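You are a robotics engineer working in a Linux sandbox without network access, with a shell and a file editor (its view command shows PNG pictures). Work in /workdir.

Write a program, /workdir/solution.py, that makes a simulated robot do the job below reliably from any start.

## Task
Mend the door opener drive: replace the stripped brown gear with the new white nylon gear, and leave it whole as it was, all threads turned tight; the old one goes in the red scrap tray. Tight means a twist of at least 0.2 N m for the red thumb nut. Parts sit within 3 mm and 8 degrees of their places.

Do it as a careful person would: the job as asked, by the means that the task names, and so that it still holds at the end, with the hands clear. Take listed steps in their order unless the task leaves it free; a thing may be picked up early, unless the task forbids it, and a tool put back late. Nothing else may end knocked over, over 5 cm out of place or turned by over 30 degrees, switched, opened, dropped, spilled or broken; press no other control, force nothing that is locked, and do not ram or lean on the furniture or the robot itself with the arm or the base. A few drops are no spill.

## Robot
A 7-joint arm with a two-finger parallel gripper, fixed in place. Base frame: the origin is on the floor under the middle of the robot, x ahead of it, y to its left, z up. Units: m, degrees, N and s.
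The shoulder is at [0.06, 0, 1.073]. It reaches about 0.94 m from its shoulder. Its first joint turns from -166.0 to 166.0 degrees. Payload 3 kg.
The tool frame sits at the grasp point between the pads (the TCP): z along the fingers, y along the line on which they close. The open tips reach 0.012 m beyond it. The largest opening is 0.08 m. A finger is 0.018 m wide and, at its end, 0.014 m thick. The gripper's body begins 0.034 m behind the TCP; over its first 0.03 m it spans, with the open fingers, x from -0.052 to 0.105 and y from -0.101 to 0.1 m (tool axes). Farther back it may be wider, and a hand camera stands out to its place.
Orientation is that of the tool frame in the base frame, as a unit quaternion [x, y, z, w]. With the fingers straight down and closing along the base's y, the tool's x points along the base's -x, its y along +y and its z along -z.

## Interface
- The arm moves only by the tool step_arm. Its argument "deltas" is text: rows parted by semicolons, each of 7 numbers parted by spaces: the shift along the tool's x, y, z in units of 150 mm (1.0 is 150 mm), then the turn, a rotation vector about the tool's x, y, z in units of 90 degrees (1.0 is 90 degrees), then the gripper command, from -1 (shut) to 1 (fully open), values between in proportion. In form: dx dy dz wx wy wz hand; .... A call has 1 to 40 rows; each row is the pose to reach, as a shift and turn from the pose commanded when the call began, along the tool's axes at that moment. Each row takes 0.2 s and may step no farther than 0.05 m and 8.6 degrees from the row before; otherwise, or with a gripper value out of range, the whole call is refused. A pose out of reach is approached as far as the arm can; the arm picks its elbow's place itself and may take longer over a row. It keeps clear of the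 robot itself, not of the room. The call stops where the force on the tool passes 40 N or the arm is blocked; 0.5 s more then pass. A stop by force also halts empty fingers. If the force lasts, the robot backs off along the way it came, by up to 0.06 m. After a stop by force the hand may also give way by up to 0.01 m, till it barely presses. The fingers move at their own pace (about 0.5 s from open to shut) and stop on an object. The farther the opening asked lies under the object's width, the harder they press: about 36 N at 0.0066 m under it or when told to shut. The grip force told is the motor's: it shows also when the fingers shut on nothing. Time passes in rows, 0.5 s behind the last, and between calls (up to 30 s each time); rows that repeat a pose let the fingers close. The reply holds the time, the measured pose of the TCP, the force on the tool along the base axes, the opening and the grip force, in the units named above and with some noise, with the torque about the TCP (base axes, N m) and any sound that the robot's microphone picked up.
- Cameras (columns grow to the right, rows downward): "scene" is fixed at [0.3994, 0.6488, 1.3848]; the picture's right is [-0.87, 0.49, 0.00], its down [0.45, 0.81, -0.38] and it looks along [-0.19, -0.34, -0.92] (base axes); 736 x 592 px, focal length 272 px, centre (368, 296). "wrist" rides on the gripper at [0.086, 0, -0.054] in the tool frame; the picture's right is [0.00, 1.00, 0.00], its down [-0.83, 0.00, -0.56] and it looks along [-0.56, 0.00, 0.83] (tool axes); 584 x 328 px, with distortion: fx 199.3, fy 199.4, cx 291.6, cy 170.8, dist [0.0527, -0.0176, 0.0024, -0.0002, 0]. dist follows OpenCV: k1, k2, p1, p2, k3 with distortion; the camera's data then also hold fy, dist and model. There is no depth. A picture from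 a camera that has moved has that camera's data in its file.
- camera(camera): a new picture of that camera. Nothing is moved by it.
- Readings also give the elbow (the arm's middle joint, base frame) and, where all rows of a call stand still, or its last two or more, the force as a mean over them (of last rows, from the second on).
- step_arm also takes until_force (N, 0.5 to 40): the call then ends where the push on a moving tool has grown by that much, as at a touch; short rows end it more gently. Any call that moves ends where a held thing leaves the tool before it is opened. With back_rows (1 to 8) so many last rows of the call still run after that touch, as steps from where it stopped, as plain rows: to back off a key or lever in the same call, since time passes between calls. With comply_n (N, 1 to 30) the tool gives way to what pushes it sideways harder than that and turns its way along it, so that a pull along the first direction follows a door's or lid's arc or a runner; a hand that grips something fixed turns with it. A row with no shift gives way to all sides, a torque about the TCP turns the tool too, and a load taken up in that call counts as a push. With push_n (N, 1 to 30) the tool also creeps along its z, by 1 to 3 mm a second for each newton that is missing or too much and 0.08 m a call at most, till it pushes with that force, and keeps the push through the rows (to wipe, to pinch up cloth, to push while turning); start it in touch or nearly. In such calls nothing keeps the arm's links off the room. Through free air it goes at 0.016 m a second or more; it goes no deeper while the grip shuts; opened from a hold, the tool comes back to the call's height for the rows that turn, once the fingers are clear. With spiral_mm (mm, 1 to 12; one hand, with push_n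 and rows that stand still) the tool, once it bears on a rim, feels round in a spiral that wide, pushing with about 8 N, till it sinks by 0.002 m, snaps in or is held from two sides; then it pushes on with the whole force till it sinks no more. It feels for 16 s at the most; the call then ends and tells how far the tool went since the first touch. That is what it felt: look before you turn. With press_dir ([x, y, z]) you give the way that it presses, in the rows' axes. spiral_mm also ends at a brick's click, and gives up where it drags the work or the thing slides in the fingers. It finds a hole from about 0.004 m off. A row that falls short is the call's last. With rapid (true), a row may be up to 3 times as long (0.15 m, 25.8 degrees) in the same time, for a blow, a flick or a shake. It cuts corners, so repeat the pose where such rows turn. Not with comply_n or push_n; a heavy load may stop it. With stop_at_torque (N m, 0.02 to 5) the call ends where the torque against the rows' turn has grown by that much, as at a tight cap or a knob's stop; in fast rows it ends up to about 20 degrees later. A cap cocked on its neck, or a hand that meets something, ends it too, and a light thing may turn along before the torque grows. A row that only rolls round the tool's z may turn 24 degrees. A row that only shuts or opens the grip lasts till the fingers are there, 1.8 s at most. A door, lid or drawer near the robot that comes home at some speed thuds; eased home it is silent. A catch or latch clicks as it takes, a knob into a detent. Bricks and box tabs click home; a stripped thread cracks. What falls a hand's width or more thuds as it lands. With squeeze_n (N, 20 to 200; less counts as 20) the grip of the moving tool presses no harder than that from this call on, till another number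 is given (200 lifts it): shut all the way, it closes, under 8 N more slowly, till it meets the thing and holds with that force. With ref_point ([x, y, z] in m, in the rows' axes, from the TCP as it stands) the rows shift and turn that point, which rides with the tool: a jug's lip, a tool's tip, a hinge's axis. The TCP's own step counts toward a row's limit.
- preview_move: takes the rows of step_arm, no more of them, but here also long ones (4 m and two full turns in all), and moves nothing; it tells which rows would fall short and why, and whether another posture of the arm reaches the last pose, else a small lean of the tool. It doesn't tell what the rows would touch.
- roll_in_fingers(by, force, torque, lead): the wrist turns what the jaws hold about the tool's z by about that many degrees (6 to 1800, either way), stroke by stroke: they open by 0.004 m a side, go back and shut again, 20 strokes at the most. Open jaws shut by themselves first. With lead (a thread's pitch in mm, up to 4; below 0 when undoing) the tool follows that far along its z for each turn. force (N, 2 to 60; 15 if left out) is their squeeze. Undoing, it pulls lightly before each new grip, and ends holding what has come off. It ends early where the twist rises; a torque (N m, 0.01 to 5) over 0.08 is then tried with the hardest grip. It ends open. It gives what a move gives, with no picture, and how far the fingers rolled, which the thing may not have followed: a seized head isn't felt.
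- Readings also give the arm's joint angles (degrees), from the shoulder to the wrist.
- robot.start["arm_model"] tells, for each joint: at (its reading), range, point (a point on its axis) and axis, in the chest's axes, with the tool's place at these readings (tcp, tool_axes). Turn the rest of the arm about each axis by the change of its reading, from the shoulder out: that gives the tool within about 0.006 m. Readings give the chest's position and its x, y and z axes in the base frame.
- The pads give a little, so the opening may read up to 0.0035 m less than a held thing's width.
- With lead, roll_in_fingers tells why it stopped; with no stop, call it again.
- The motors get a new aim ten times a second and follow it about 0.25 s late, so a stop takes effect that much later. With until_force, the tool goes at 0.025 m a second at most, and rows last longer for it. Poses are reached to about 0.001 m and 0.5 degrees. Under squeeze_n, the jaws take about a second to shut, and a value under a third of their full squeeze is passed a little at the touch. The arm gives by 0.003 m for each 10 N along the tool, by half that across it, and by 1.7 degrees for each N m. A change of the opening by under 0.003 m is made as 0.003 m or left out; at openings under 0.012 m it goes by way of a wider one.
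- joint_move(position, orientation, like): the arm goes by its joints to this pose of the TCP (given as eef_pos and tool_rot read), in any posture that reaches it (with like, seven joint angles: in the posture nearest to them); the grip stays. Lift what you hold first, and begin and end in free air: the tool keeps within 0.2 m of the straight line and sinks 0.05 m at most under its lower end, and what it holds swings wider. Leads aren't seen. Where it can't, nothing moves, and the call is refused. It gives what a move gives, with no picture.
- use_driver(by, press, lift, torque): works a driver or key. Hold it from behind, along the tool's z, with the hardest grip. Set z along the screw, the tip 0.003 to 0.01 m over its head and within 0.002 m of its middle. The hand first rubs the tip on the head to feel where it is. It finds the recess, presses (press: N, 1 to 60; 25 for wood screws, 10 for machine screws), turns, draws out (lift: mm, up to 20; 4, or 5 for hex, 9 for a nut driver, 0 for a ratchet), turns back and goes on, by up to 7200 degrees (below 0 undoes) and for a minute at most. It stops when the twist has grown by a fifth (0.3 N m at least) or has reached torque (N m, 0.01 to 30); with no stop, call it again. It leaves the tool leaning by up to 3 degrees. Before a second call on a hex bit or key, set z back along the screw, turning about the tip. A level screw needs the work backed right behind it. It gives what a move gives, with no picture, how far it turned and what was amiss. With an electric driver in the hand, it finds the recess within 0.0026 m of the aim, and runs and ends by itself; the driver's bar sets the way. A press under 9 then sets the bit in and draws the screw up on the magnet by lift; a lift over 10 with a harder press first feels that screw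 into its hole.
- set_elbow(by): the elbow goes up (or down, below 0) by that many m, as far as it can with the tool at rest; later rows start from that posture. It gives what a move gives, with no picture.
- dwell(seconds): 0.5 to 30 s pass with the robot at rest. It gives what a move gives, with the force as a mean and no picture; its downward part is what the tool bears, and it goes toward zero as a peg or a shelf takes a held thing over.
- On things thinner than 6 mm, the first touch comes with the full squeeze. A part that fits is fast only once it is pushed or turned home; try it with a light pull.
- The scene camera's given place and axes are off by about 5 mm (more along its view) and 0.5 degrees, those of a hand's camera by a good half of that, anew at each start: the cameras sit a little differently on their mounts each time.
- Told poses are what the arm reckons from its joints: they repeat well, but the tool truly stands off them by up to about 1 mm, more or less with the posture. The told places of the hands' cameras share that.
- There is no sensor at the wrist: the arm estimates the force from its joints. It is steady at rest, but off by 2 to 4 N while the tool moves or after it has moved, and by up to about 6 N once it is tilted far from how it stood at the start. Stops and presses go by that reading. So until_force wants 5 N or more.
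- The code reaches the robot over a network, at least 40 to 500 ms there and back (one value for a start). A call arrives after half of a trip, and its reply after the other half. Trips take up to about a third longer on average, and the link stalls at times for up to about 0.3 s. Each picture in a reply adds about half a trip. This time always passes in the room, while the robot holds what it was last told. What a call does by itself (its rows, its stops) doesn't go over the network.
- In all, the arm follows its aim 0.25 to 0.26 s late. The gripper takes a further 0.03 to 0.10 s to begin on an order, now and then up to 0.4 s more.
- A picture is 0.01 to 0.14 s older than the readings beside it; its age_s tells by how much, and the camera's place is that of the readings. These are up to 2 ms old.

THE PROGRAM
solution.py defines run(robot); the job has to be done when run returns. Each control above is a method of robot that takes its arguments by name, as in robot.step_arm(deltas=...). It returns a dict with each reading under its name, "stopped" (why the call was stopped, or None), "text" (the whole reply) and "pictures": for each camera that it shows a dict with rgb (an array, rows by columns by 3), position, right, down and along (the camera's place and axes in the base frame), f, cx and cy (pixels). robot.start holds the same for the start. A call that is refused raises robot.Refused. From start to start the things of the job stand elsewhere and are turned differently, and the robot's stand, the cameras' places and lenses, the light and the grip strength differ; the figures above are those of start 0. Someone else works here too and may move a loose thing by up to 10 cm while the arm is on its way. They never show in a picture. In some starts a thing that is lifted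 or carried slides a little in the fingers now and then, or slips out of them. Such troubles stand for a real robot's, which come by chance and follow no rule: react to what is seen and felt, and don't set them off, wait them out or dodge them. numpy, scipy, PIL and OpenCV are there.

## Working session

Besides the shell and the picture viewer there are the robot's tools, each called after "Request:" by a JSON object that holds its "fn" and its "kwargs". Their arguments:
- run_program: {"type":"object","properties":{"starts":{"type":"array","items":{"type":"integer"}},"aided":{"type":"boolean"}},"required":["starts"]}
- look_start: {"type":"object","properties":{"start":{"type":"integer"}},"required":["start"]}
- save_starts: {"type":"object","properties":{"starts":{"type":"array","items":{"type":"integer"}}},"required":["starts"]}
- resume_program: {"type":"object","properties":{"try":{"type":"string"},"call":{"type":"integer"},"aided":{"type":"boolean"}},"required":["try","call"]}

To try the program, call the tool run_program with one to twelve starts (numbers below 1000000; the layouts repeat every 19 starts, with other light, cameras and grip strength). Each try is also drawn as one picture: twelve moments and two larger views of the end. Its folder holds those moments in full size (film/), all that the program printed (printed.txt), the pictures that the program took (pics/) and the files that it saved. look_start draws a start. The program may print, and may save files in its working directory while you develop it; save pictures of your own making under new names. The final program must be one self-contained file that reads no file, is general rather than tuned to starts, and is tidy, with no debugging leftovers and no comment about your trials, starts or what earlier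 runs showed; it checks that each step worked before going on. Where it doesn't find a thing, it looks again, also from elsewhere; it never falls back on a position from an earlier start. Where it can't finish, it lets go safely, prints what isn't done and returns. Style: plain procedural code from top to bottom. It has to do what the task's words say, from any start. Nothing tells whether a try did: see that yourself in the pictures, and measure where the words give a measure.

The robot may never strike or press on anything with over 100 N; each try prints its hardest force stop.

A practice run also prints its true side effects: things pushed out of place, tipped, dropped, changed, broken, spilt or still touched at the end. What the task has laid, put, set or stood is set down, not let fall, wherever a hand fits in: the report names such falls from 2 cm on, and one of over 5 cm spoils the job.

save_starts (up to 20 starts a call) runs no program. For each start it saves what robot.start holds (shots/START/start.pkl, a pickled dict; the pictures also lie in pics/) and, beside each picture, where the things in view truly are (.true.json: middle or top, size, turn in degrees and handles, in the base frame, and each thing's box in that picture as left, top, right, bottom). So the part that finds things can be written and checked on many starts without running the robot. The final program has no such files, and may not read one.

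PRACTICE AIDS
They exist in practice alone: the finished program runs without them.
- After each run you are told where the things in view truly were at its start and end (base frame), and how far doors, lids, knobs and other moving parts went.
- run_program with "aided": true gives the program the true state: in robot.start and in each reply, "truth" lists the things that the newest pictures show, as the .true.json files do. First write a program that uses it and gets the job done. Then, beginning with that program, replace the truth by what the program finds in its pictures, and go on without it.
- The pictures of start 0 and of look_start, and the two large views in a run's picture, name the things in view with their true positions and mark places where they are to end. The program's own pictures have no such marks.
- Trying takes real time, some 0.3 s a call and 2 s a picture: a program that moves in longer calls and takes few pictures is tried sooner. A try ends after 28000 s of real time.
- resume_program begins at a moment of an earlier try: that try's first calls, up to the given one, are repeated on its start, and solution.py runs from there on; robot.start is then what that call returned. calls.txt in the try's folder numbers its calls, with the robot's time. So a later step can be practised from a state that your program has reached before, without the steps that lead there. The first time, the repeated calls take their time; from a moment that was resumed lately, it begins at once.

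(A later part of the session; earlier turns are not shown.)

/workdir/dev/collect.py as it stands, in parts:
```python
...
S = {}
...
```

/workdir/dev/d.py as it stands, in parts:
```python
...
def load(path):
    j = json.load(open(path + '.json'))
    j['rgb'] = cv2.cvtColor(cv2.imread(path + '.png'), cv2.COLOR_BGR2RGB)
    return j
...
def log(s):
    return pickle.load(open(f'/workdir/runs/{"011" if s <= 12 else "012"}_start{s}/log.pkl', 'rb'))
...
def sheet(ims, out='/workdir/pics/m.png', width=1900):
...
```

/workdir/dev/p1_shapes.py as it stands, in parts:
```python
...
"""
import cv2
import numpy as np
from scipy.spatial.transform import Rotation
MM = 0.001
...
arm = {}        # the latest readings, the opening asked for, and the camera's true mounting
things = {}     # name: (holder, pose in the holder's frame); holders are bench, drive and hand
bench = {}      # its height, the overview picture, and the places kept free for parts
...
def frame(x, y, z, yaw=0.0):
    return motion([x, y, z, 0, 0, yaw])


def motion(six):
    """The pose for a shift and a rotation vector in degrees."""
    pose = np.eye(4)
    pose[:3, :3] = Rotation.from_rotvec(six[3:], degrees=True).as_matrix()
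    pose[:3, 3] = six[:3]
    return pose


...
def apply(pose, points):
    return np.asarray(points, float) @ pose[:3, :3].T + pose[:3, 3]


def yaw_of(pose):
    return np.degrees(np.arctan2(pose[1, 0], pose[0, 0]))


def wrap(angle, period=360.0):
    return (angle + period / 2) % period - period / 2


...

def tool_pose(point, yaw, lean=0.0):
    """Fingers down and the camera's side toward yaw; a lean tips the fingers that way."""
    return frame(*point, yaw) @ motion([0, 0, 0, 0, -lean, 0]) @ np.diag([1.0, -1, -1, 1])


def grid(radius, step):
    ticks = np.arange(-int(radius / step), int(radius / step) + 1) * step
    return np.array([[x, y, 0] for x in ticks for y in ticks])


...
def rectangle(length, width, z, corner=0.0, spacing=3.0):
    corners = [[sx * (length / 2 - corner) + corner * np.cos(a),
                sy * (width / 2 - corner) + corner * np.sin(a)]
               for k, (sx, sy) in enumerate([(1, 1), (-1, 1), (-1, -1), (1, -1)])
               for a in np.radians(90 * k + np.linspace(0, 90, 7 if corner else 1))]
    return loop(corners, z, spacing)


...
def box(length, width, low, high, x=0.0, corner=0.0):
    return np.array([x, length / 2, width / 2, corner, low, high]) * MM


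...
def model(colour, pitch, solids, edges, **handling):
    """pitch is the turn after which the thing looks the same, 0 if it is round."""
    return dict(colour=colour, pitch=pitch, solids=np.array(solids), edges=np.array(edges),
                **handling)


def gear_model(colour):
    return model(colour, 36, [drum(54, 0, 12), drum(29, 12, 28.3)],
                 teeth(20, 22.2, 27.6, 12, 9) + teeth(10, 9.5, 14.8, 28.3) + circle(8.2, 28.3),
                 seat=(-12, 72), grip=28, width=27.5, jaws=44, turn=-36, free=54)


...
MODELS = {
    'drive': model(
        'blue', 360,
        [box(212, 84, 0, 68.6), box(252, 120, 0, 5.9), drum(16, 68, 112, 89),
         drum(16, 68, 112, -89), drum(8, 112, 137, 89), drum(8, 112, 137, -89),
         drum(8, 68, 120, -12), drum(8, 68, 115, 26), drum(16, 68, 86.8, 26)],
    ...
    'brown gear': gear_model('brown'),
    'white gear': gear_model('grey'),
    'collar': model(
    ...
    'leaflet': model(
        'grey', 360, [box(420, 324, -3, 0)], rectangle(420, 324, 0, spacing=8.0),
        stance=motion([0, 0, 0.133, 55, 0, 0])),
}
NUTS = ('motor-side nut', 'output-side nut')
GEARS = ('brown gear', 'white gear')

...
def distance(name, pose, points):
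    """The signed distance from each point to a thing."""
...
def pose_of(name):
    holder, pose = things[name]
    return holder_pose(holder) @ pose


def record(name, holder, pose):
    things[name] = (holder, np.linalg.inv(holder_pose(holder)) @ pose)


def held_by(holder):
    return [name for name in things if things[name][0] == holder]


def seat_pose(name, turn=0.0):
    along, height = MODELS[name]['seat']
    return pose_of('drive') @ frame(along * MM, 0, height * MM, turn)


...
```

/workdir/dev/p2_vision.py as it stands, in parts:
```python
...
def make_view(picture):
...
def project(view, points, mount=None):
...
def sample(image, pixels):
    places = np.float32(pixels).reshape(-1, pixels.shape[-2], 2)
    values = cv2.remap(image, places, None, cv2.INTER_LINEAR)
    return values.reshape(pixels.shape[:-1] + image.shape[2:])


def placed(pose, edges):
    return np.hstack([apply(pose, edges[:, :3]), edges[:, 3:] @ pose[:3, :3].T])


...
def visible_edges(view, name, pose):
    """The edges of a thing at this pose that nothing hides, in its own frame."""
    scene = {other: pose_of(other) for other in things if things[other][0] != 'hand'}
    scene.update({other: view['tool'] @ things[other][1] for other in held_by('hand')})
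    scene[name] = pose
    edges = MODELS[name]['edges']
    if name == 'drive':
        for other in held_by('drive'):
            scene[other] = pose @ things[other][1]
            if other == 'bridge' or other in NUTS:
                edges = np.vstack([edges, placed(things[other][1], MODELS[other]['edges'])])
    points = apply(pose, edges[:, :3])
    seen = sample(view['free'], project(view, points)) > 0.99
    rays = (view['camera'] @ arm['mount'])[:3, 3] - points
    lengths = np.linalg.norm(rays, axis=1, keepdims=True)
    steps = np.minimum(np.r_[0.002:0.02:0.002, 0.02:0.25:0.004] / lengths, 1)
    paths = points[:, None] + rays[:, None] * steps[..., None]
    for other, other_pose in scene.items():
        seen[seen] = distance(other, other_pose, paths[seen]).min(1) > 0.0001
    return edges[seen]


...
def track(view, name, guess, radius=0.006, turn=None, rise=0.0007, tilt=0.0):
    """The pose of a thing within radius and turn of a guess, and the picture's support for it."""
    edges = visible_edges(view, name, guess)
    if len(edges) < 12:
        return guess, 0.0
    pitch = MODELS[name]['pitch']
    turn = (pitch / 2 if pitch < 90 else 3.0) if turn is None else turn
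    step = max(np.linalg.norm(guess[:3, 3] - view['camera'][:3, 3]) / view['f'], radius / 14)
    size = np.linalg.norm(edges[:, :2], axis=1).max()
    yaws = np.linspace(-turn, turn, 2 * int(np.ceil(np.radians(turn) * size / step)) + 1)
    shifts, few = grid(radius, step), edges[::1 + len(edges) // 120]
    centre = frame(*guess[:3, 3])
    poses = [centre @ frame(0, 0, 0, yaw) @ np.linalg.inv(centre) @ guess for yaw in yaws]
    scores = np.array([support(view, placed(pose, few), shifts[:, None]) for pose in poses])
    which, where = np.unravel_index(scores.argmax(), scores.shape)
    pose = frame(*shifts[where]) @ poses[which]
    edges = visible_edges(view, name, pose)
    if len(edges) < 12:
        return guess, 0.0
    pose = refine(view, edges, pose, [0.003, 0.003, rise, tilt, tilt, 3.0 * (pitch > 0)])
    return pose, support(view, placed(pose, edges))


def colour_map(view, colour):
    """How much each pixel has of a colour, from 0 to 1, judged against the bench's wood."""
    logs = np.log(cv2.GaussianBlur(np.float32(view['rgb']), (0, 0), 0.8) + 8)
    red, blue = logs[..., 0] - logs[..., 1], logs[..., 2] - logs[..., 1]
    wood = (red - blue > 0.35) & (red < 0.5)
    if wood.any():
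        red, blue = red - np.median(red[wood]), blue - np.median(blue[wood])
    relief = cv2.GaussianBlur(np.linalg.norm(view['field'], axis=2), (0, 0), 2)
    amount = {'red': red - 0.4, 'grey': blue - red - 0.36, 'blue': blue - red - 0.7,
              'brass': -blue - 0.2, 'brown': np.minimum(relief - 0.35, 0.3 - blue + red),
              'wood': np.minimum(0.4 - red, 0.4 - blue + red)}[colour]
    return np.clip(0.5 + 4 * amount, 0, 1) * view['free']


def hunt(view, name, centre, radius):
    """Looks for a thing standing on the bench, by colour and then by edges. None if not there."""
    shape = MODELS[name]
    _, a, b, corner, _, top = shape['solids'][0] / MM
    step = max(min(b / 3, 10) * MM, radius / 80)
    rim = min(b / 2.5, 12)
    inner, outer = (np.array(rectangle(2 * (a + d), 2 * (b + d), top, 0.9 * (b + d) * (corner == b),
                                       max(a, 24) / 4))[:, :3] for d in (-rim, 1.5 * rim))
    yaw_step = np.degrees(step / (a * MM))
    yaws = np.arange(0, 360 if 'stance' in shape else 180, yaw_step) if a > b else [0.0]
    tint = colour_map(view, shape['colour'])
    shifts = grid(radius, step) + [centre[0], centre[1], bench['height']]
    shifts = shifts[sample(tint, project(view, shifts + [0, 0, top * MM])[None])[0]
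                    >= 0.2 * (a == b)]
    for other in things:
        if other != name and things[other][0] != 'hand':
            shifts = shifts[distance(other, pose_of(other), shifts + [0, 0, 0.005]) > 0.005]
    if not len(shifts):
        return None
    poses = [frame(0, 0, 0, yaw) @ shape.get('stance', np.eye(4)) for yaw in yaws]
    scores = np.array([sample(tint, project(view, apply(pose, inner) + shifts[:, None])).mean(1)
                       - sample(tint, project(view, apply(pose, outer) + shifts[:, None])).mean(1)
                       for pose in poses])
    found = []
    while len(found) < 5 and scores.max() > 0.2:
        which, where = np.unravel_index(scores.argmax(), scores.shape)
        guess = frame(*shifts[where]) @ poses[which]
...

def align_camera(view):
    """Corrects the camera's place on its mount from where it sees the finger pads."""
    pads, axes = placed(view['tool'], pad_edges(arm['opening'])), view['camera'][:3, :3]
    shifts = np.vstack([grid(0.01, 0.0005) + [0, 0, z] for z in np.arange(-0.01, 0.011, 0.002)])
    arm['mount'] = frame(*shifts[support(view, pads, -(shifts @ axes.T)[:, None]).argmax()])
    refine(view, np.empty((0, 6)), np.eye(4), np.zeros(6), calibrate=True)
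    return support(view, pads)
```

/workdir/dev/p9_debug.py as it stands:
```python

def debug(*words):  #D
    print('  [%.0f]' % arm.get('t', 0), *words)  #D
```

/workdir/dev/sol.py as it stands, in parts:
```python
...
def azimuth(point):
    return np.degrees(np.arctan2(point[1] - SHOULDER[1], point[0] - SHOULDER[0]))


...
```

View /workdir/pics/m.png

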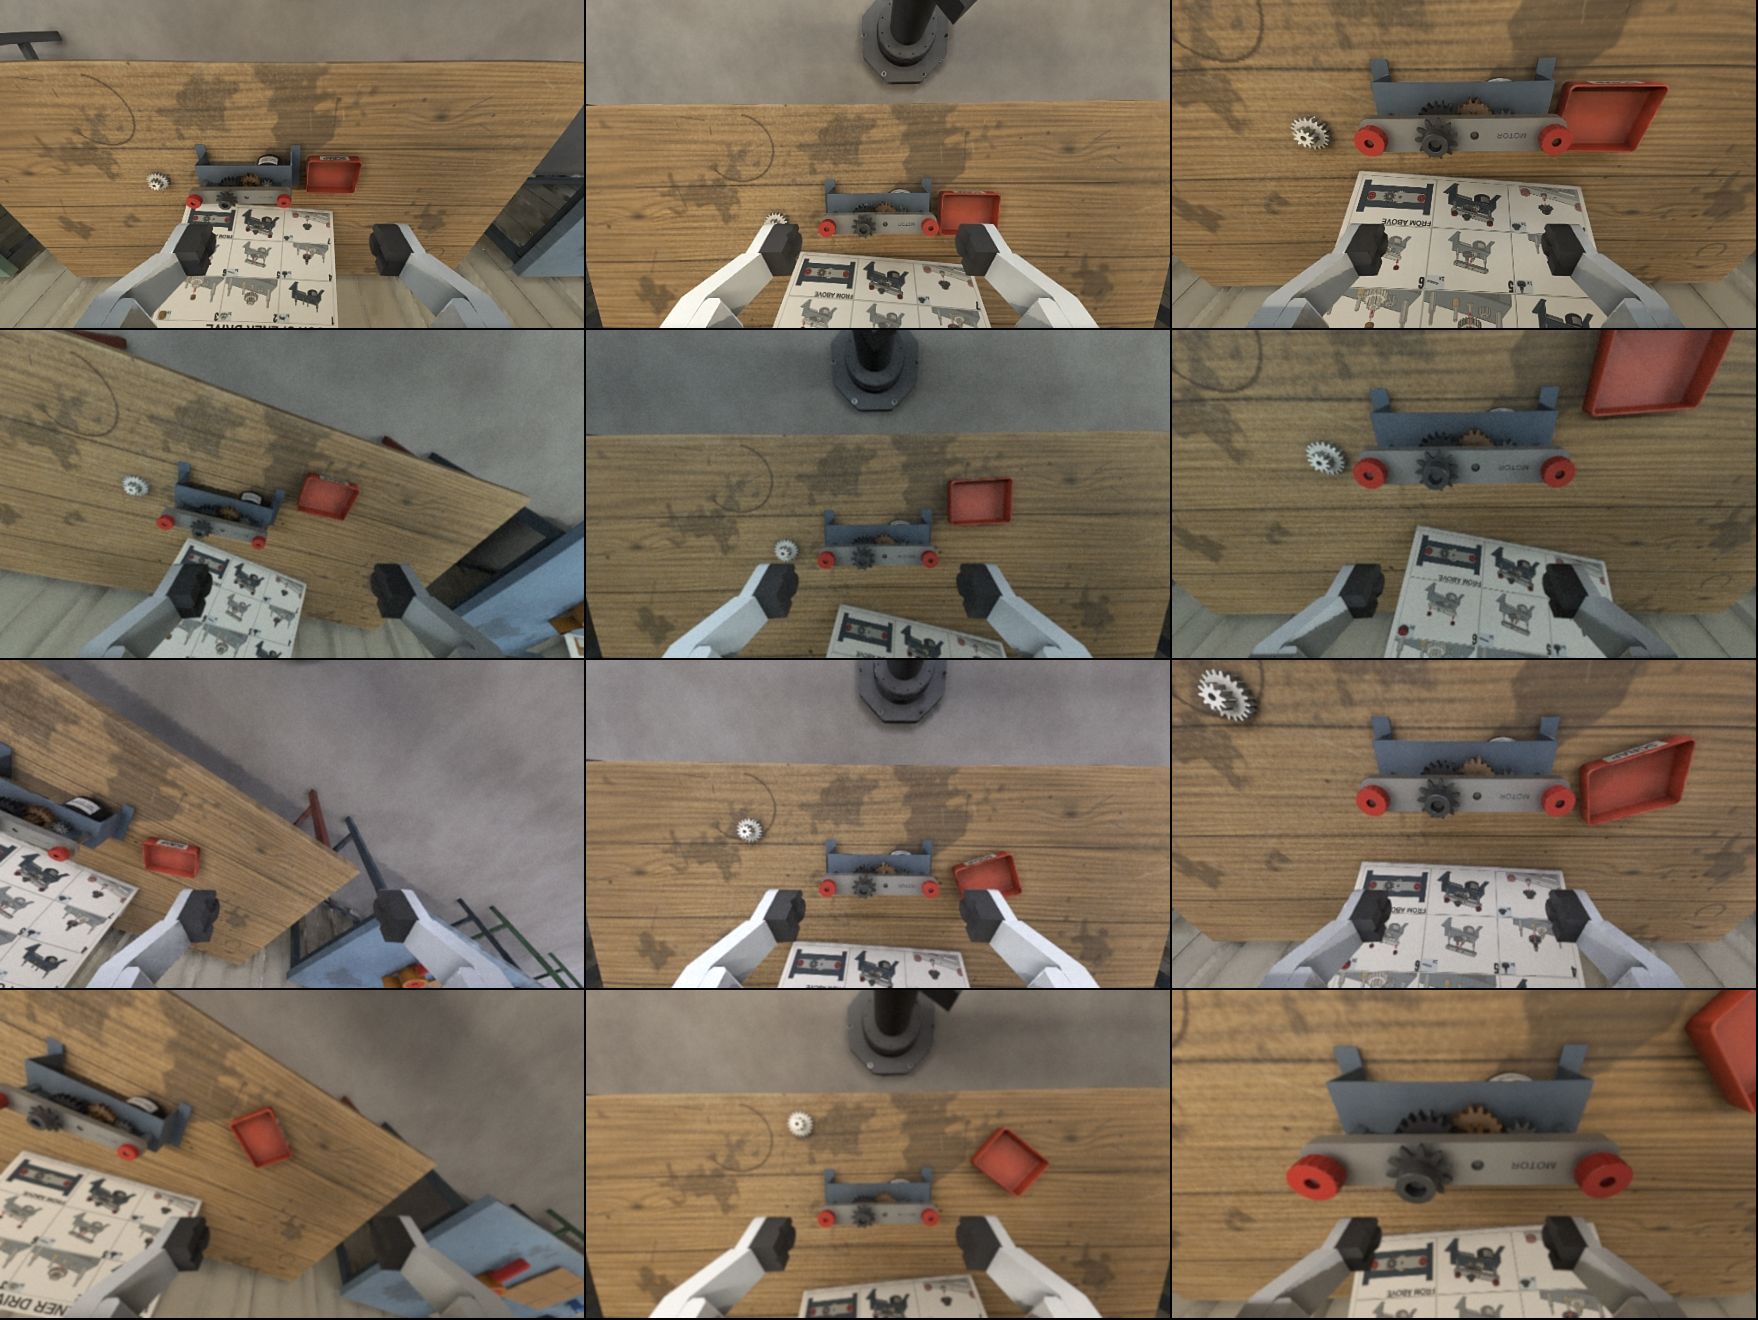

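View /workdir/start0/pics/000_scene.png

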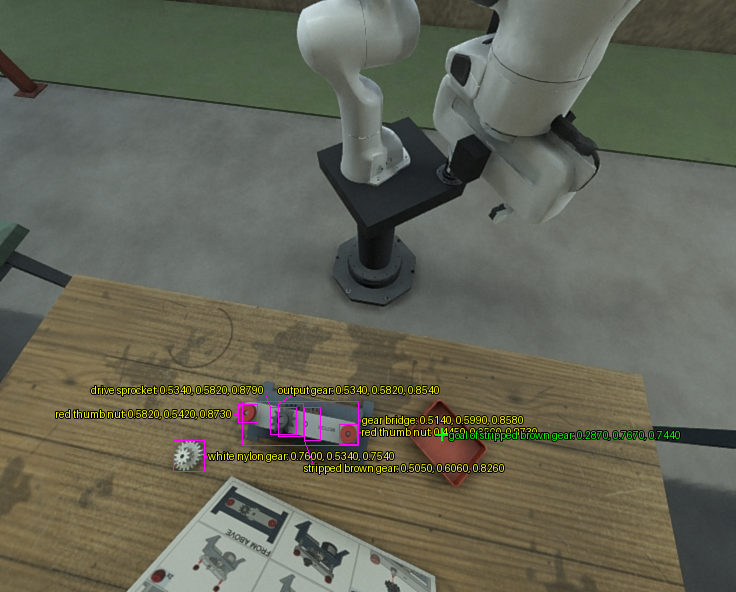

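```bash
cd /workdir; python3 - <<'E'
import re
s=open('dev/p2_vision.py').read()
a=s.index('def colour_map'); b=s.index('def align_camera')
new='''def colour_map(view, colour):
    """How much each pixel has of a colour, from 0 to 1, judged against the bench's wood."""
    logs = np.log(cv2.GaussianBlur(np.float32(view['rgb']), (0, 0), 0.8) + 8)
    red, blue, light = logs[..., 0] - logs[..., 1], logs[..., 2] - logs[..., 1], logs[..., 1]
    wood = (red - blue > 0.35) & (red < 0.5)
    if wood.any():
        red, blue, light = (channel - np.median(channel[wood]) for channel in (red, blue, light))
    relief = cv2.GaussianBlur(np.linalg.norm(view['field'], axis=2), (0, 0), 2)
    grey = blue - red - 0.33
    amount = {'red': red - 0.4, 'grey': grey, 'white': np.minimum(grey, light + 0.1),
              'brass': -blue - 0.2, 'brown': np.minimum(relief - 0.35, -grey),
              'wood': np.minimum(0.4 - red, 0.07 - grey)}[colour]
    return np.clip(0.5 + 4 * amount, 0, 1) * view['free']


def patches(view, name, guess, radius, turn=90):
    """Poses near a guess where a thing's colour fills its outline, each with how well it does."""
    _, a, b, corner, _, top = MODELS[name]['solids'][0] / MM
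    step, rim = max(min(b / 3, 10) * MM, radius / 80), min(b / 2.5, 12)
    inner, outer = (np.array(rectangle(2 * (a + d), 2 * (b + d), top, 0.9 * (b + d) * (corner == b),
                                       max(a, 36) / 6))[:, :3] for d in (-rim, 1.5 * rim))
    yaws = np.arange(-turn, turn, np.degrees(step / (a * MM))) if a > b else [0.0]
    poses, shifts = [turned(guess, yaw) for yaw in yaws], grid(radius, step)
    tint = colour_map(view, MODELS[name]['colour'])
    scores = np.array([sample(tint, project(view, apply(pose, inner) + shifts[:, None])).mean(1)
                       - sample(tint, project(view, apply(pose, outer) + shifts[:, None])).mean(1)
                       for pose in poses])
    for other in things:
        if other != name and things[other][0] != 'hand':
            scores[:, distance(other, pose_of(other), shifts + guess[:3, 3]) < 0.005] = 0
    found = []
    while len(found) < 5 and scores.max() > 0.15:
        which, where = np.unravel_index(scores.argmax(), scores.shape)
        found.append((frame(*shifts[where]) @ poses[which], scores.max()))
        scores[:, np.linalg.norm(shifts - shifts[where], axis=1) < 1.5 * b * MM] = 0
    return found


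def hunt(view, name, guess, radius, turn=90):
    """The likeliest pose of a thing on the bench, by colour and then by edges, or None."""
    best, most = None, 0.5
    for patch, fill in patches(view, name, guess, radius, turn):
        pose, score = track(view, name, patch, 0.012, 6 if MODELS[name]['pitch'] > 90 else None)
        debug('hunt', name, pose[:2, 3], 'fill %.2f edges %.2f' % (fill, score))  #D
        if score > 0.1 and fill + 2 * score > most:
            best, most = pose, fill + 2 * score
    return best


def spot_drive(view):
    """The pose of the drive, found by its two red nuts and then by its edges, or None."""
    along, height = np.array(MODELS[NUTS[1]]['seat']) * MM
    guess = frame(*view['tool'][:2, 3], bench['height'] + height)
    nuts = [pose[:3, 3] for pose, _ in patches(view, NUTS[0], guess, 0.4)]
    best, most = None, 0.25
    for a, b in itertools.combinations(nuts, 2):
        if abs(np.linalg.norm(b - a) - 2 * along) < 0.015:
            yaw = np.degrees(np.arctan2(b[1] - a[1], b[0] - a[0]))
            pose, score = track(view, 'drive', frame(*(a + b)[:2] / 2, bench['height'], yaw), 0.01)
            debug('drive?', pose[:2, 3], 'edges %.2f' % score)  #D
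            if score > most:
                best, most = pose, score
    return best


'''
s=s[:a]+new+s[b:]
s=s.replace('''    centre = frame(*guess[:3, 3])
    poses = [centre @ frame(0, 0, 0, yaw) @ np.linalg.inv(centre) @ guess for yaw in yaws]
''','''    poses = [turned(guess, yaw) for yaw in yaws]
''')
s=s.replace('''        for other in held_by('drive'):
            scene[other] = pose @ things[other][1]
            if other == 'bridge' or other in NUTS:
                edges = np.vstack([edges, placed(things[other][1], MODELS[other]['edges'])])
''','''        for other in held_by('drive'):
            scene[other] = pose @ things[other][1]
            if other == 'bridge' or other in NUTS:
                edges = np.vstack([edges, placed(things[other][1], MODELS[other]['edges'])])
''')
open('dev/p2_vision.py','w').write(s)
s=open('dev/p1_shapes.py').read()
s=s.replace('import cv2\n','import itertools\n\nimport cv2\n')
s=s.replace('''def tool_pose(''','''def turned(pose, yaw):
    """The pose turned about the vertical through its own origin."""
    return frame(*pose[:3, 3], yaw) @ frame(*-pose[:3, 3]) @ pose


def tool_pose(''')
s=s.replace("'white gear': gear_model('grey')","'white gear': gear_model('white')")
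s=s.replace("""        'grey', 360, [box(420, 324, -3, 0)], rectangle(420, 324, 0, spacing=8.0),
        stance=motion([0, 0, 0.133, 55, 0, 0])),""","""        'white', 360, [box(420, 324, -3, 0)], rectangle(420, 324, 0, spacing=8.0)),""")
s=s.replace("""    'drive': model(
        'blue', 360,""","""    'drive': model(
        'grey', 360,""")
s=s.replace("""GEARS = (""","""LEAFLET_STANCE = motion([0, 0, 0.133, 55, 0, 0])
GEARS = (""")
open('dev/p1_shapes.py','w').write(s)
E
cat > dev/t1.py <<'E'
import sys,time; sys.path.insert(0,'/workdir/dev')
from d import *; import sol as S
from sol import *
np.set_printoptions(precision=2,suppress=True,linewidth=200)
def err(P,T,per=360): return np.r_[(P[:2,3]-T['centre'][:2])*1000, wrap(yaw_of(P)-T['yaw'],per)].round(0).astype(int) if P is not None else None
if sys.argv[1]!='v': S.debug=lambda *a:None
for s in map(int,sys.argv[2:]):
    L=log(s); things.clear(); bench['height']=0.74; arm.update(opening=0.08,mount=np.eye(4),pose=np.eye(4))
    T={t['name']:t for l in L for t in l['truth']}
    t0=time.time(); q=align_camera(make_view(L[0]['pic'])); out=[s]
    for k in (0,1):
        things.clear(); v=make_view(L[k]['pic'])
        record('drive','bench',frame(0,0,-5))
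        for n in ('bridge',*NUTS): record(n,'drive',seat_pose(n))
        P=spot_drive(v); out+=['| D',err(P,T['door opener drive'],180)]
        record('drive','bench',frame(*T['door opener drive']['centre'][:2],.74,T['door opener drive']['yaw']))
        D=pose_of('drive')
        for n,tn,g,r,tu,per in (('leaflet','leaflet',D@frame(0,0.3,0)@LEAFLET_STANCE,0.18,45,360),('tray','red scrap tray',D,0.45,90,180),('white gear','white nylon gear',D,0.45,90,36)):
            P=hunt(v,n,g,r,tu); out+=[n[0].upper(),err(P,T[tn],per) if tn in T else '?']
            if P is not None: record(n,'bench',P)
    print(*out,round(time.time()-t0,1))
E
cat dev/p1_shapes.py dev/p2_vision.py dev/p9_debug.py > dev/sol.py; python3 dev/t1.py v 1; python3 dev/t1.py q 2 3 4 5 6 7 8 9 10 & python3 dev/t1.py q 11 12 13 14 15 16 17 18 19; wait
```

```text
  [0] drive? [0.58 0.39] edges 0.54
  [0] hunt leaflet [0.69 0.66] fill 0.30 edges 0.10
  [0] hunt leaflet [0.63 0.43] fill 0.20 edges 0.17
  [0] hunt tray [0.45 0.55] fill 0.96 edges 0.68
  [0] hunt tray [0.4  0.59] fill 0.26 edges 0.24
  [0] hunt tray [0.72 0.39] fill 0.20 edges 0.38
  [0] hunt tray [0.77 0.31] fill 0.20 edges 0.08
  [0] hunt tray [0.6  0.47] fill 0.18 edges 0.00
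  [0] hunt white gear [0.78 0.27] fill 0.66 edges 0.08
  [0] hunt white gear [0.78 0.41] fill 0.55 edges -0.00
  [0] hunt white gear [0.62 0.48] fill 0.54 edges 0.00
  [0] hunt white gear [ 0.61 -0.05] fill 0.53 edges -0.00
  [0] hunt white gear [0.73 0.37] fill 0.47 edges 0.00
  [0] drive? [0.58 0.39] edges 0.61
  [0] hunt leaflet [0.74 0.56] fill 0.33 edges 0.89
  [0] hunt tray [0.44 0.55] fill 0.59 edges 0.61
  [0] hunt tray [0.39 0.57] fill 0.20 edges 0.21
  [0] hunt tray [0.55 0.54] fill 0.18 edges 0.09
  [0] hunt tray [0.72 0.4 ] fill 0.17 edges -0.27
  [0] hunt tray [0.7  0.29] fill 0.17 edges 0.37
  [0] hunt white gear [0.95 0.43] fill 0.55 edges -0.10
  [0] hunt white gear [0.6  0.78] fill 0.54 edges -0.06
  [0] hunt white gear [0.76 0.42] fill 0.49 edges 0.05
  [0] hunt white gear [0.32 0.3 ] fill 0.45 edges -0.00
  [0] hunt white gear [0.68 0.52] fill 0.43 edges -0.02
1 | D [ 1 -1  0] L [-107 -138   -1] T [ 2 -2  1] W None | D [ 0 -2  0] L [ 3 -6  0] T [ 1 -4 -3] W None 4.7
11 | D [ 1 -1  1] L [-3  0  5] T [ 1 -2 -1] W [-74 351   6] | D [ 1 -1  0] L [ 4 -3  0] T [ 3 -1  0] W None 5.6
12 | D [ 1 -3  0] L [-6 -6  2] T [ 1 -4  0] W [115 252  -6] | D [ 1 -2  0] L [ 4 -5 -1] T [ 3 -1  0] W None 3.9
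13 | D [-1 -3  0] L [122  30  -3] T [ 2 -5  0] W [-81 181  -7] | D [-1 -4  0] L [ 38 -51   0] T [-4 -9 -5] W None 3.9
14 | D [1 1 0] L [ 0 -2 -5] T [ 2 -1  1] W [1 2 0] | D [0 0 0] L [-3  3  0] T [ 2  0 -1] W None 4.3
15 | D [ 0 -1  0] L [ 3 -4  0] T [ 2 -5  0] W None | D [-1 -2  0] L [-5  2  0] T [ 0 -9 -5] W [-36 329   4] 4.1
16 | D [-3 -2  0] L [4 8 6] T [-1 -4  1] W None | D [-2 -2  0] L [-3 -3  0] T [ 0 -3  0] W None 4.3
17 | D [0 0 0] L [ 49 100   1] T [-1 -1  0] W [ -74 -207   14] | D [0 1 0] L [-3  1  0] T [0 2 1] W None 4.3
18 | D None L [14  5  0] T [ 1 -6 -1] W [215 350  -6] | D [ 0 -1  0] L [-2 -1  0] T [ 201 -351  -86] W None 4.3
19 | D None L [-21 -18   4] T [397 -59  42] W [-80 128  10] | D [ 0 -2  0] L [ 1 -4 -1] T [ 3 -3  0] W None 5.0
2 | D [ 0 -1  0] L [-5  5  1] T [ 0 -4  1] W None | D [ 0 -1  0] L [-1 -2  0] T [ 0 -3  0] W None 4.1
3 | D None L [1 2 1] T [-3 -1  0] W [205 590  -5] | D [ 0 -1  0] L [-3  3  0] T [1 0 1] W None 5.9
4 | D None L [ 2 -6  0] T [-3 -4  0] W [135 518  15] | D [-1 -1  0] L [-5  0  0] T [ 0 -4  0] W [149 602  14] 4.3
5 | D [ 2 -1  0] L [-4  2  4] T [  4 -11   3] W [ 60 122  12] | D [-1  1  0] L [-16  23   0] T [0 2 0] W [152 136  -6] 4.3
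6 | D [-1 -2  0] L [ 6 -4 -3] T [ 0 -5  1] W [165 112  10] | D [-1 -2  0] L [-5 -1  0] T [ 1 -2  1] W None 4.2
7 | D None L [-1  3  1] T [-4  1  0] W [132 299  -4] | D [-2  0  0] L [-3 -1  0] T [-2 -1  0] W None 4.1
8 | D None L [ -88 -127    1] T [ 0 -3  0] W None | D [-2 -1  0] L [ 52 -53   0] T [-1 -2  1] W None 4.2
9 | D [ 1 -3  0] L [-1 -3  0] T [ 2 -4 -1] W [-50 200 -12] | D [ 1 -3  0] L [ 71 -46   0] T [ 4 -4  0] W None 4.7
10 | D [2 2 0] L [7 2 1] T [1 3 0] W [-71 291 -10] | D [1 1 0] L [7 0 0] T [3 2 1] W None 5.8
```

```bash
cd /workdir; cat > dev/t2.py <<'E'
import sys,time; sys.path.insert(0,'/workdir/dev')
from d import *; import sol as S
from sol import *
ims=[]
for a in sys.argv[2:]:
    s,k=map(int,a.split(':')); L=log(s); bench['height']=0.74; arm.update(opening=0.08,mount=np.eye(4),pose=np.eye(4))
    v=make_view(L[k]['pic']); ims.append(v['rgb'][...,::-1].copy()); ims.append(cv2.cvtColor(np.uint8(colour_map(v,sys.argv[1])*255),cv2.COLOR_GRAY2BGR))
sheet(ims,width=1200)
E
python3 dev/t2.py white 1:0 2:1 6:1 11:1
```

```text
(no output)
```

View /workdir/pics/m.png

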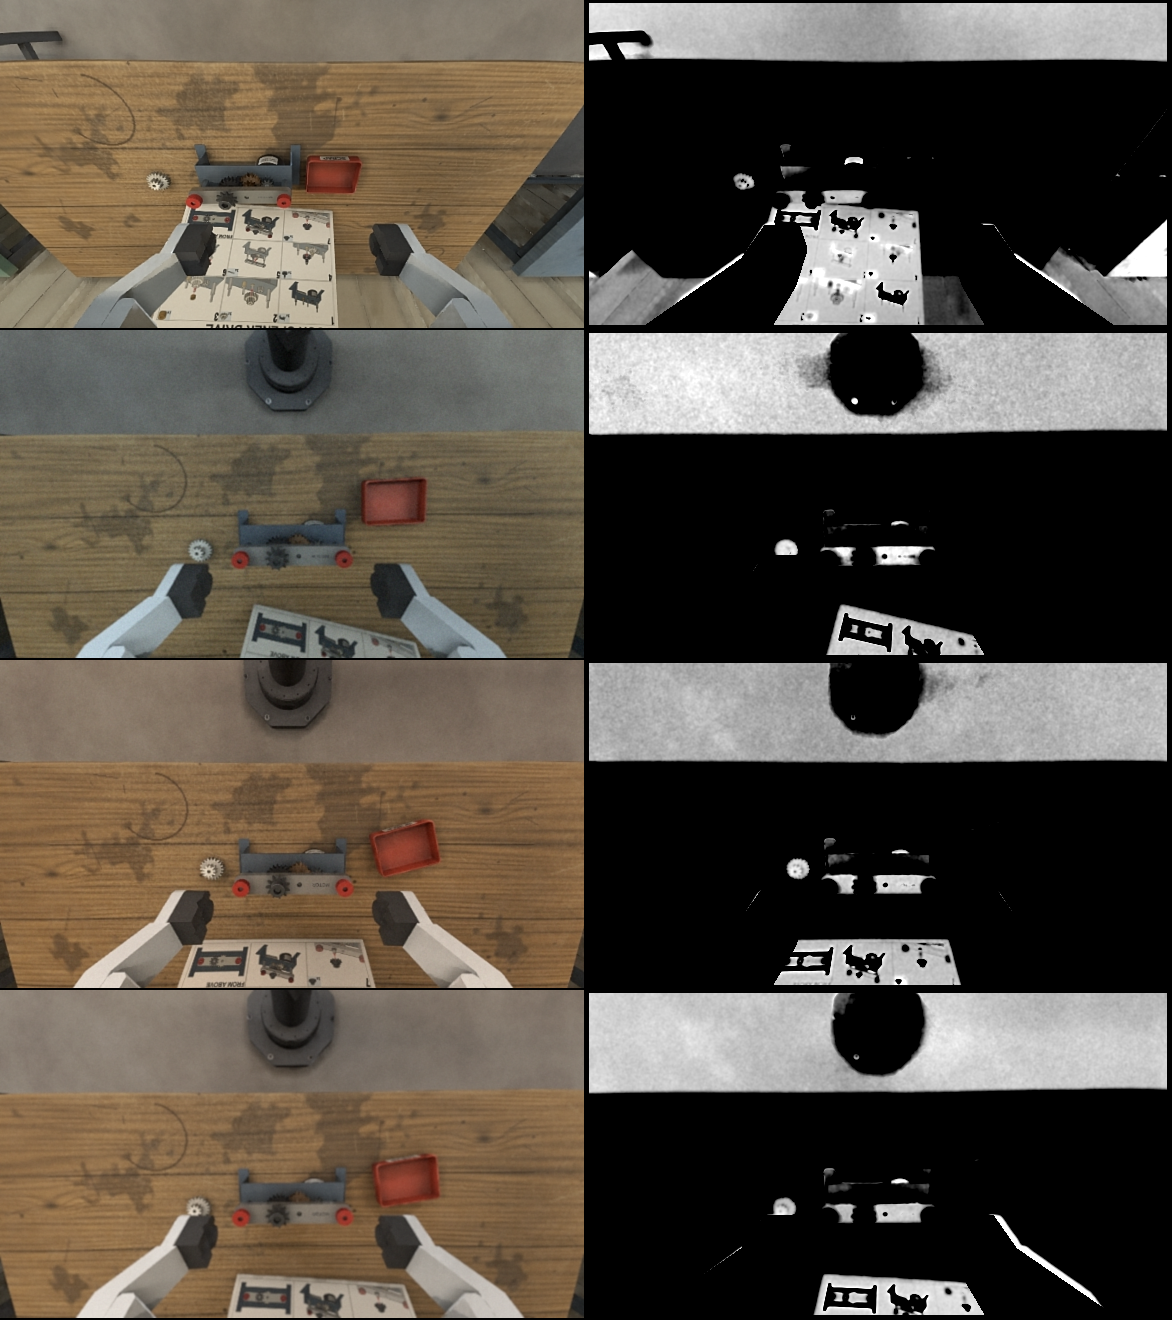

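```bash
cd /workdir; python3 - <<'E'
s=open('dev/p2_vision.py').read()
a=s.index("    tint = colour_map(view, MODELS[name]['colour'])"); b=s.index('def spot_drive')
new='''    tint = colour_map(view, MODELS[name]['colour'])
    clutter = np.maximum(tint, 0.6 * (1 - colour_map(view, 'wood')))
    inside, outside = (tint - 0.5) * view['free'], (0.5 - clutter) * view['free']
    scores = np.array([sample(inside, project(view, apply(pose, inner) + shifts[:, None])).mean(1)
                       + sample(outside, project(view, apply(pose, outer) + shifts[:, None])).mean(1)
                       for pose in poses])
    for other in things:
        if other != name and things[other][0] != 'hand':
            scores[:, distance(other, pose_of(other), shifts + guess[:3, 3]) < 0.005] = -1
    found = []
    while len(found) < 4 and scores.max() > least:
        which, where = np.unravel_index(scores.argmax(), scores.shape)
        found.append((frame(*shifts[where]) @ poses[which], scores.max()))
        scores[:, np.linalg.norm(shifts - shifts[where], axis=1) < 1.5 * b * MM] = -1
    return found


def hunt(view, name, guess, radius, turn=90, least=0.35):
    """Where a thing may be on the bench, likeliest first, by its colour and then by its edges."""
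    found = []
    for patch, fill in patches(view, name, guess, radius, turn, least):
        pose, score = track(view, name, patch, 0.015, 6 if MODELS[name]['pitch'] > 90 else None)
        debug('hunt', name, pose[:2, 3], 'fill %.2f edges %.2f' % (fill, score))  #D
        found.append((fill + score, pose if score > 0.25 else patch))
    return [pose for _, pose in sorted(found, key=lambda entry: -entry[0])]


'''
s=s[:a]+new+s[b:]
s=s.replace("def patches(view, name, guess, radius, turn=90):","def patches(view, name, guess, radius, turn, least):")
s=s.replace("patches(view, NUTS[0], guess, 0.4)","patches(view, NUTS[0], guess, 0.4, 0, 0.35)")
open('dev/p2_vision.py','w').write(s)
s=open('dev/t1.py').read()
s=s.replace("P=hunt(v,n,g,r,tu);","P=(hunt(v,n,g,r,tu,0.1 if n=='leaflet' else 0.35)+[None])[0];").replace("for k in (0,1):","for k in (0,1,2):")
open('dev/t1.py','w').write(s)
E
cat dev/p1_shapes.py dev/p2_vision.py dev/p9_debug.py > dev/sol.py; python3 dev/t1.py v 1; python3 dev/t1.py q 2 3 4 5 6 7 8 9 10 > /tmp/a & python3 dev/t1.py q 11 12 13 14 15 16 17 18 19 >/tmp/b; wait; cat /tmp/a /tmp/b | tr -s ' '
```

```text
  [0] drive? [0.58 0.39] edges 0.54
  [0] hunt leaflet [0.74 0.57] fill 0.25 edges 0.78
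  [0] hunt leaflet [0.87 0.77] fill 0.11 edges 0.17
  [0] hunt tray [0.45 0.55] fill 0.95 edges 0.69
  [0] hunt white gear [0.78 0.27] fill 0.66 edges 0.04
  [0] hunt white gear [0.62 0.47] fill 0.43 edges 0.00
  [0] hunt white gear [0.57 0.65] fill 0.42 edges 0.07
  [0] hunt white gear [0.66 0.45] fill 0.36 edges 0.00
  [0] drive? [0.58 0.39] edges 0.61
  [0] hunt leaflet [0.74 0.56] fill 0.24 edges 0.89
  [0] hunt leaflet [0.6  0.79] fill 0.11 edges 0.45
  [0] hunt tray [0.45 0.55] fill 0.59 edges 0.64
  [0] hunt white gear [0.32 0.28] fill 0.36 edges 0.03
  [0] drive? [0.58 0.39] edges 0.63
  [0] hunt leaflet [0.74 0.56] fill 0.34 edges 0.87
  [0] hunt leaflet [0.62 0.77] fill 0.13 edges 0.18
  [0] hunt tray [0.45 0.55] fill 0.84 edges 0.76
  [0] hunt white gear [0.79 0.26] fill 0.61 edges 0.28
  [0] hunt white gear [0.57 0.64] fill 0.54 edges 0.10
  [0] hunt white gear [0.55 0.71] fill 0.38 edges 0.01
  [0] hunt white gear [0.88 0.38] fill 0.35 edges 0.02
1 | D [ 1 -1  0] L [0 5 1] T [ 2 -1  1] W [ 0  1 -3] | D [ 0 -2  0] L [ 3 -6  0] T [ 2 -1  1] W [-468   37   -3] | D [ 0 -1  0] L [ 3 -5  0] T [3 0 0] W [0 0 0] 7.0
2 | D [ 0 -1 0] L [-4 2 1] T [ 0 -4 1] W [ -4 5 -14] | D [ 0 -1 0] L [-1 -2 0] T [ 0 -3 0] W [ -4 -4 -14] | D [1 0 0] L [ 1 -1 0] T [4 4 0] W [ -4 5 -14] 8.0
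3 | D None L [2 3 1] T [-3 -1 0] W [-172 552 13] | D [ 0 -1 0] L [-3 3 0] T [1 0 1] W [-1 3 13] | D [0 0 0] L [ 4 -2 0] T [1 1 0] W [1 1 0] 6.1
4 | D None L [ 1 -5 0] T [-3 -4 0] W [336 257 -16] | D [-1 -1 0] L [-5 0 0] T [ 0 -4 0] W [-2 -3 -4] | D [0 0 0] L [-6 4 0] T [ 0 -3 0] W [232 393 -4] 7.8
5 | D [ 2 -1 0] L [-3 4 5] T [ 6 -7 -3] W [-4 2 0] | D [-1 1 0] L [-16 23 0] T [0 2 0] W [-112 362 0] | D [1 0 0] L [-5 10 0] T [2 0 0] W [5 2 0] 7.6
6 | D [-1 -2 0] L [ 6 -4 -3] T [ 0 -5 1] W [ 1 -2 -8] | D [-1 -2 0] L [-5 -1 0] T [-1 -5 0] W [-8 -2 -8] | D [0 0 0] L [ 2 -6 0] T [0 0 0] W [ 0 -1 0] 6.9
7 | D None L [-1 3 2] T [-4 1 0] W [167 613 14] | D [-2 0 0] L [-3 -1 0] T [-2 -1 0] W [-4 1 14] | D [-1 0 0] L [-2 -2 0] T [-1 1 0] W [0 2 0] 6.1
8 | D None L [-6 -2 0] T [ 0 -3 0] W [ 1 2 -8] | D [-2 -1 0] L [ 0 -6 0] T [-1 -2 1] W [-8 2 -8] | D [-1 -1 0] L [ 0 -4 0] T [ 0 -1 -1] W [-35 461 -8] 6.5
9 | D [ 1 -3 0] L [-1 -3 0] T [ 2 -4 -1] W [-44 192 -12] | D [ 1 -3 0] L [ 2 -7 0] T [ 4 -4 0] W None | D [ 0 -1 0] L [ 4 -6 0] T [ 3 -1 0] W [ 1 -6 -12] 7.1
10 | D [2 2 0] L [7 2 1] T [1 3 0] W [ 4 -4 14] | D [2 1 0] L [6 1 0] T [3 2 1] W [ 4 -4 14] | D [1 1 0] L [5 3 0] T [2 2 0] W [2 0 0] 6.8
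11 | D [ 1 -1 1] L [-3 0 5] T [ 1 -1 -1] W [ -5 -4 -18] | D [ 1 -1 0] L [ 4 -3 0] T [ 3 -1 0] W [ -5 -4 -18] | D [1 0 0] L [ 4 -2 0] T [ 1 -1 -1] W [ -5 -4 -18] 7.7
12 | D [ 1 -3 0] L [-3 -3 1] T [ 1 -4 0] W [ -5 -7 -12] | D [ 1 -2 0] L [ 4 -5 -1] T [ 3 -1 0] W [ -5 2 -12] | D [ 0 -1 0] L [ 3 -5 -1] T [ 3 -2 0] W [0 0 0] 6.8
13 | D [-1 -3 0] L [ 9 -6 -3] T [ 2 -5 0] W [-2 -5 11] | D [-1 -4 0] L [-1 -8 0] T [ -4 -10 -5] W None | D [ 0 -1 0] L [ 2 -7 0] T [-1 -2 -1] W [-2 -5 11] 6.5
14 | D [1 1 0] L [ 0 -2 -5] T [ 2 -1 1] W [-3 8 -3] | D [0 0 0] L [-3 3 0] T [ 2 0 -1] W [-3 -1 -3] | D [0 1 0] L [ 3 -2 0] T [-1 -2 0] W [0 2 0] 7.4
15 | D [ 0 -1 0] L [ 3 -4 0] T [ 2 -5 0] W [ 1 -3 -2] | D [-1 -2 0] L [-5 1 0] T [ 1 -4 1] W [ 1 -3 -2] | D [ 0 -1 0] L [ 2 -4 0] T [ 1 -3 -2] W [-1 0 0] 6.5
16 | D [-3 -2 0] L [ 7 11 7] T [-1 -4 1] W [-2 0 8] | D [-2 -2 0] L [-4 -3 0] T [ 0 -3 0] W [-11 0 8] | D [-1 -1 0] L [-2 -4 0] T [ 0 -2 0] W [-2 0 8] 6.5
17 | D [0 0 0] L [ -8 -16 -3] T [-1 0 -1] W [-5 -2 -4] | D [0 1 0] L [-3 1 0] T [0 2 1] W [-5 -2 -4] | D [0 1 0] L [ 5 -3 0] T [-1 1 1] W [-2 2 0] 5.7
18 | D None L [11 2 -1] T [ 1 -6 -1] W [ 75 458 12] | D [ 0 -1 0] L [-2 -1 0] T [ 3 -3 -1] W [-6 -1 12] | D [0 0 0] L [-1 1 0] T [ 3 -1 -1] W [ 84 458 12] 6.4
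19 | D None L [-27 -14 8] T None W [-3 -7 -2] | D [ 0 -2 0] L [ 1 -4 -1] T [ 3 -3 0] W [ 69 182 -2] | D [0 0 0] L [-8 8 -1] T [1 1 0] W [-3 -7 -2] 6.5
```

```bash
cd /workdir; cat > dev/t3.py <<'E'
import sys,time; sys.path.insert(0,'/workdir/dev')
from d import *; import sol as S
from sol import *
np.set_printoptions(precision=2,suppress=True,linewidth=200)
S.debug=lambda *a:None
for s in range(1,19):
    L=log(s); st=pickle.load(open(f'shots/{s}/start.pkl','rb'))
    T={t['name']:t for l in L for t in l['truth']}; c=np.array(T['door opener drive']['centre'])
    things.clear(); bench['height']=0.74; arm.update(opening=st['opening'],mount=np.eye(4),pose=np.eye(4))
    v=make_view(st['pictures']['wrist']); q=align_camera(v)
    record('drive','bench',frame(0,0,-5))
    for n in ('bridge',*NUTS): record(n,'drive',seat_pose(n))
    P=spot_drive(v)
    print(s,'start az %.0f r %.2f z %.2f'%(azimuth(st['eef_pos']),np.hypot(st['eef_pos'][0]-.06,st['eef_pos'][1]),st['eef_pos'][2]),'drive az %.0f r %.2f'%(azimuth(c),np.hypot(c[0]-.06,c[1])),'scene az %.0f'%azimuth(st['pictures']['scene']['position']),round(q,2),P is not None, st['joint angles'][6], st['tool_rot'])
E
python3 dev/t3.py; grep -n "'A'" -B6 -A3 dev/collect.py | head -40
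```

```text
1 start az 46 r 0.33 z 1.16 drive az 37 r 0.65 scene az 56 0.91 True 20.1 [0.0, 1.0, 0.0, 0.001]
2 start az 71 r 0.45 z 1.15 drive az 57 r 0.66 scene az 62 0.91 True 70.0 [0.0, 1.0, 0.0, 0.0]
3 start az 89 r 0.40 z 1.14 drive az 47 r 0.76 scene az -62 0.91 False 81.1 [0.001, 1.0, 0.002, -0.001]
4 start az 64 r 0.53 z 1.10 drive az 29 r 0.62 scene az -72 0.95 False 63.7 [0.0, 1.0, 0.0, 0.0]
5 start az 16 r 0.36 z 1.09 drive az 46 r 0.67 scene az 62 0.94 False 16.2 [-0.001, 1.0, 0.0, 0.0]
6 start az 64 r 0.46 z 1.14 drive az 43 r 0.71 scene az -72 0.91 True 67.6 [0.0, 1.0, 0.0, 0.0]
7 start az 54 r 0.45 z 1.13 drive az 10 r 0.57 scene az 62 0.95 True 53.4 [0.0, 1.0, -0.001, 0.0]
8 start az 45 r 0.44 z 1.10 drive az 36 r 0.73 scene az -91 0.94 True 44.7 [0.0, 1.0, 0.0, 0.0]
9 start az 89 r 0.46 z 1.14 drive az 58 r 0.60 scene az -56 0.93 True 82.3 [0.001, 1.0, -0.001, 0.0]
10 start az 28 r 0.43 z 1.08 drive az 43 r 0.70 scene az -72 0.87 True 28.0 [0.001, 1.0, 0.001, 0.0]
11 start az 32 r 0.47 z 1.14 drive az 55 r 0.68 scene az -72 0.97 True 31.3 [0.0, 1.0, -0.001, 0.0]
12 start az 17 r 0.38 z 1.09 drive az 31 r 0.71 scene az -72 0.85 False 15.8 [0.0, 1.0, 0.0, 0.0]
13 start az 30 r 0.46 z 1.10 drive az 28 r 0.67 scene az -91 0.95 True 30.2 [0.0, 1.0, 0.0, 0.0]
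14 start az 67 r 0.53 z 1.15 drive az 48 r 0.60 scene az 62 0.95 True 66.5 [-0.001, 1.0, 0.0, 0.001]
15 start az 66 r 0.35 z 1.06 drive az 54 r 0.66 scene az 56 0.91 False 65.3 [0.0, 1.0, 0.0, 0.0]
16 start az 16 r 0.35 z 1.07 drive az 32 r 0.68 scene az 62 0.89 False 15.3 [0.0, 1.0, 0.0, 0.0]
17 start az 55 r 0.52 z 1.12 drive az 51 r 0.74 scene az -76 0.93 True 55.1 [0.0, 1.0, 0.0, 0.0]
18 start az 88 r 0.44 z 1.14 drive az 44 r 0.72 scene az 76 0.91 False 81.0 [0.0, 1.0, -0.001, 0.0]
86-    log = []
87-    def snap(tag):
88-        r = robot.camera(camera='wrist')
89-        log.append(dict(tag=tag, pic=r['pictures']['wrist'], truth=r['truth'], state={k: v for k, v in S['r'].items() if k not in ('pictures', 'truth')}))
90-
91-    p = S['p']; az = np.degrees(np.arctan2(p[1], p[0] - 0.06))
92:    move(robot, [0.06 + 0.45 * np.cos(np.radians(az)), 0.45 * np.sin(np.radians(az)), 1.12], down(az + 180), step=0.049, turn=8.5); snap('A')
93-    move(robot, P(0, -0.10, 1.12), lean(yaw - 90, 25), step=0.049, turn=8.5); snap('B')
94-    move(robot, P(0, 0.0, 1.0), R, step=0.049, turn=8.5); snap('C')
95-    move(robot, P(0, 0.0, 0.925), R); snap('D')
```

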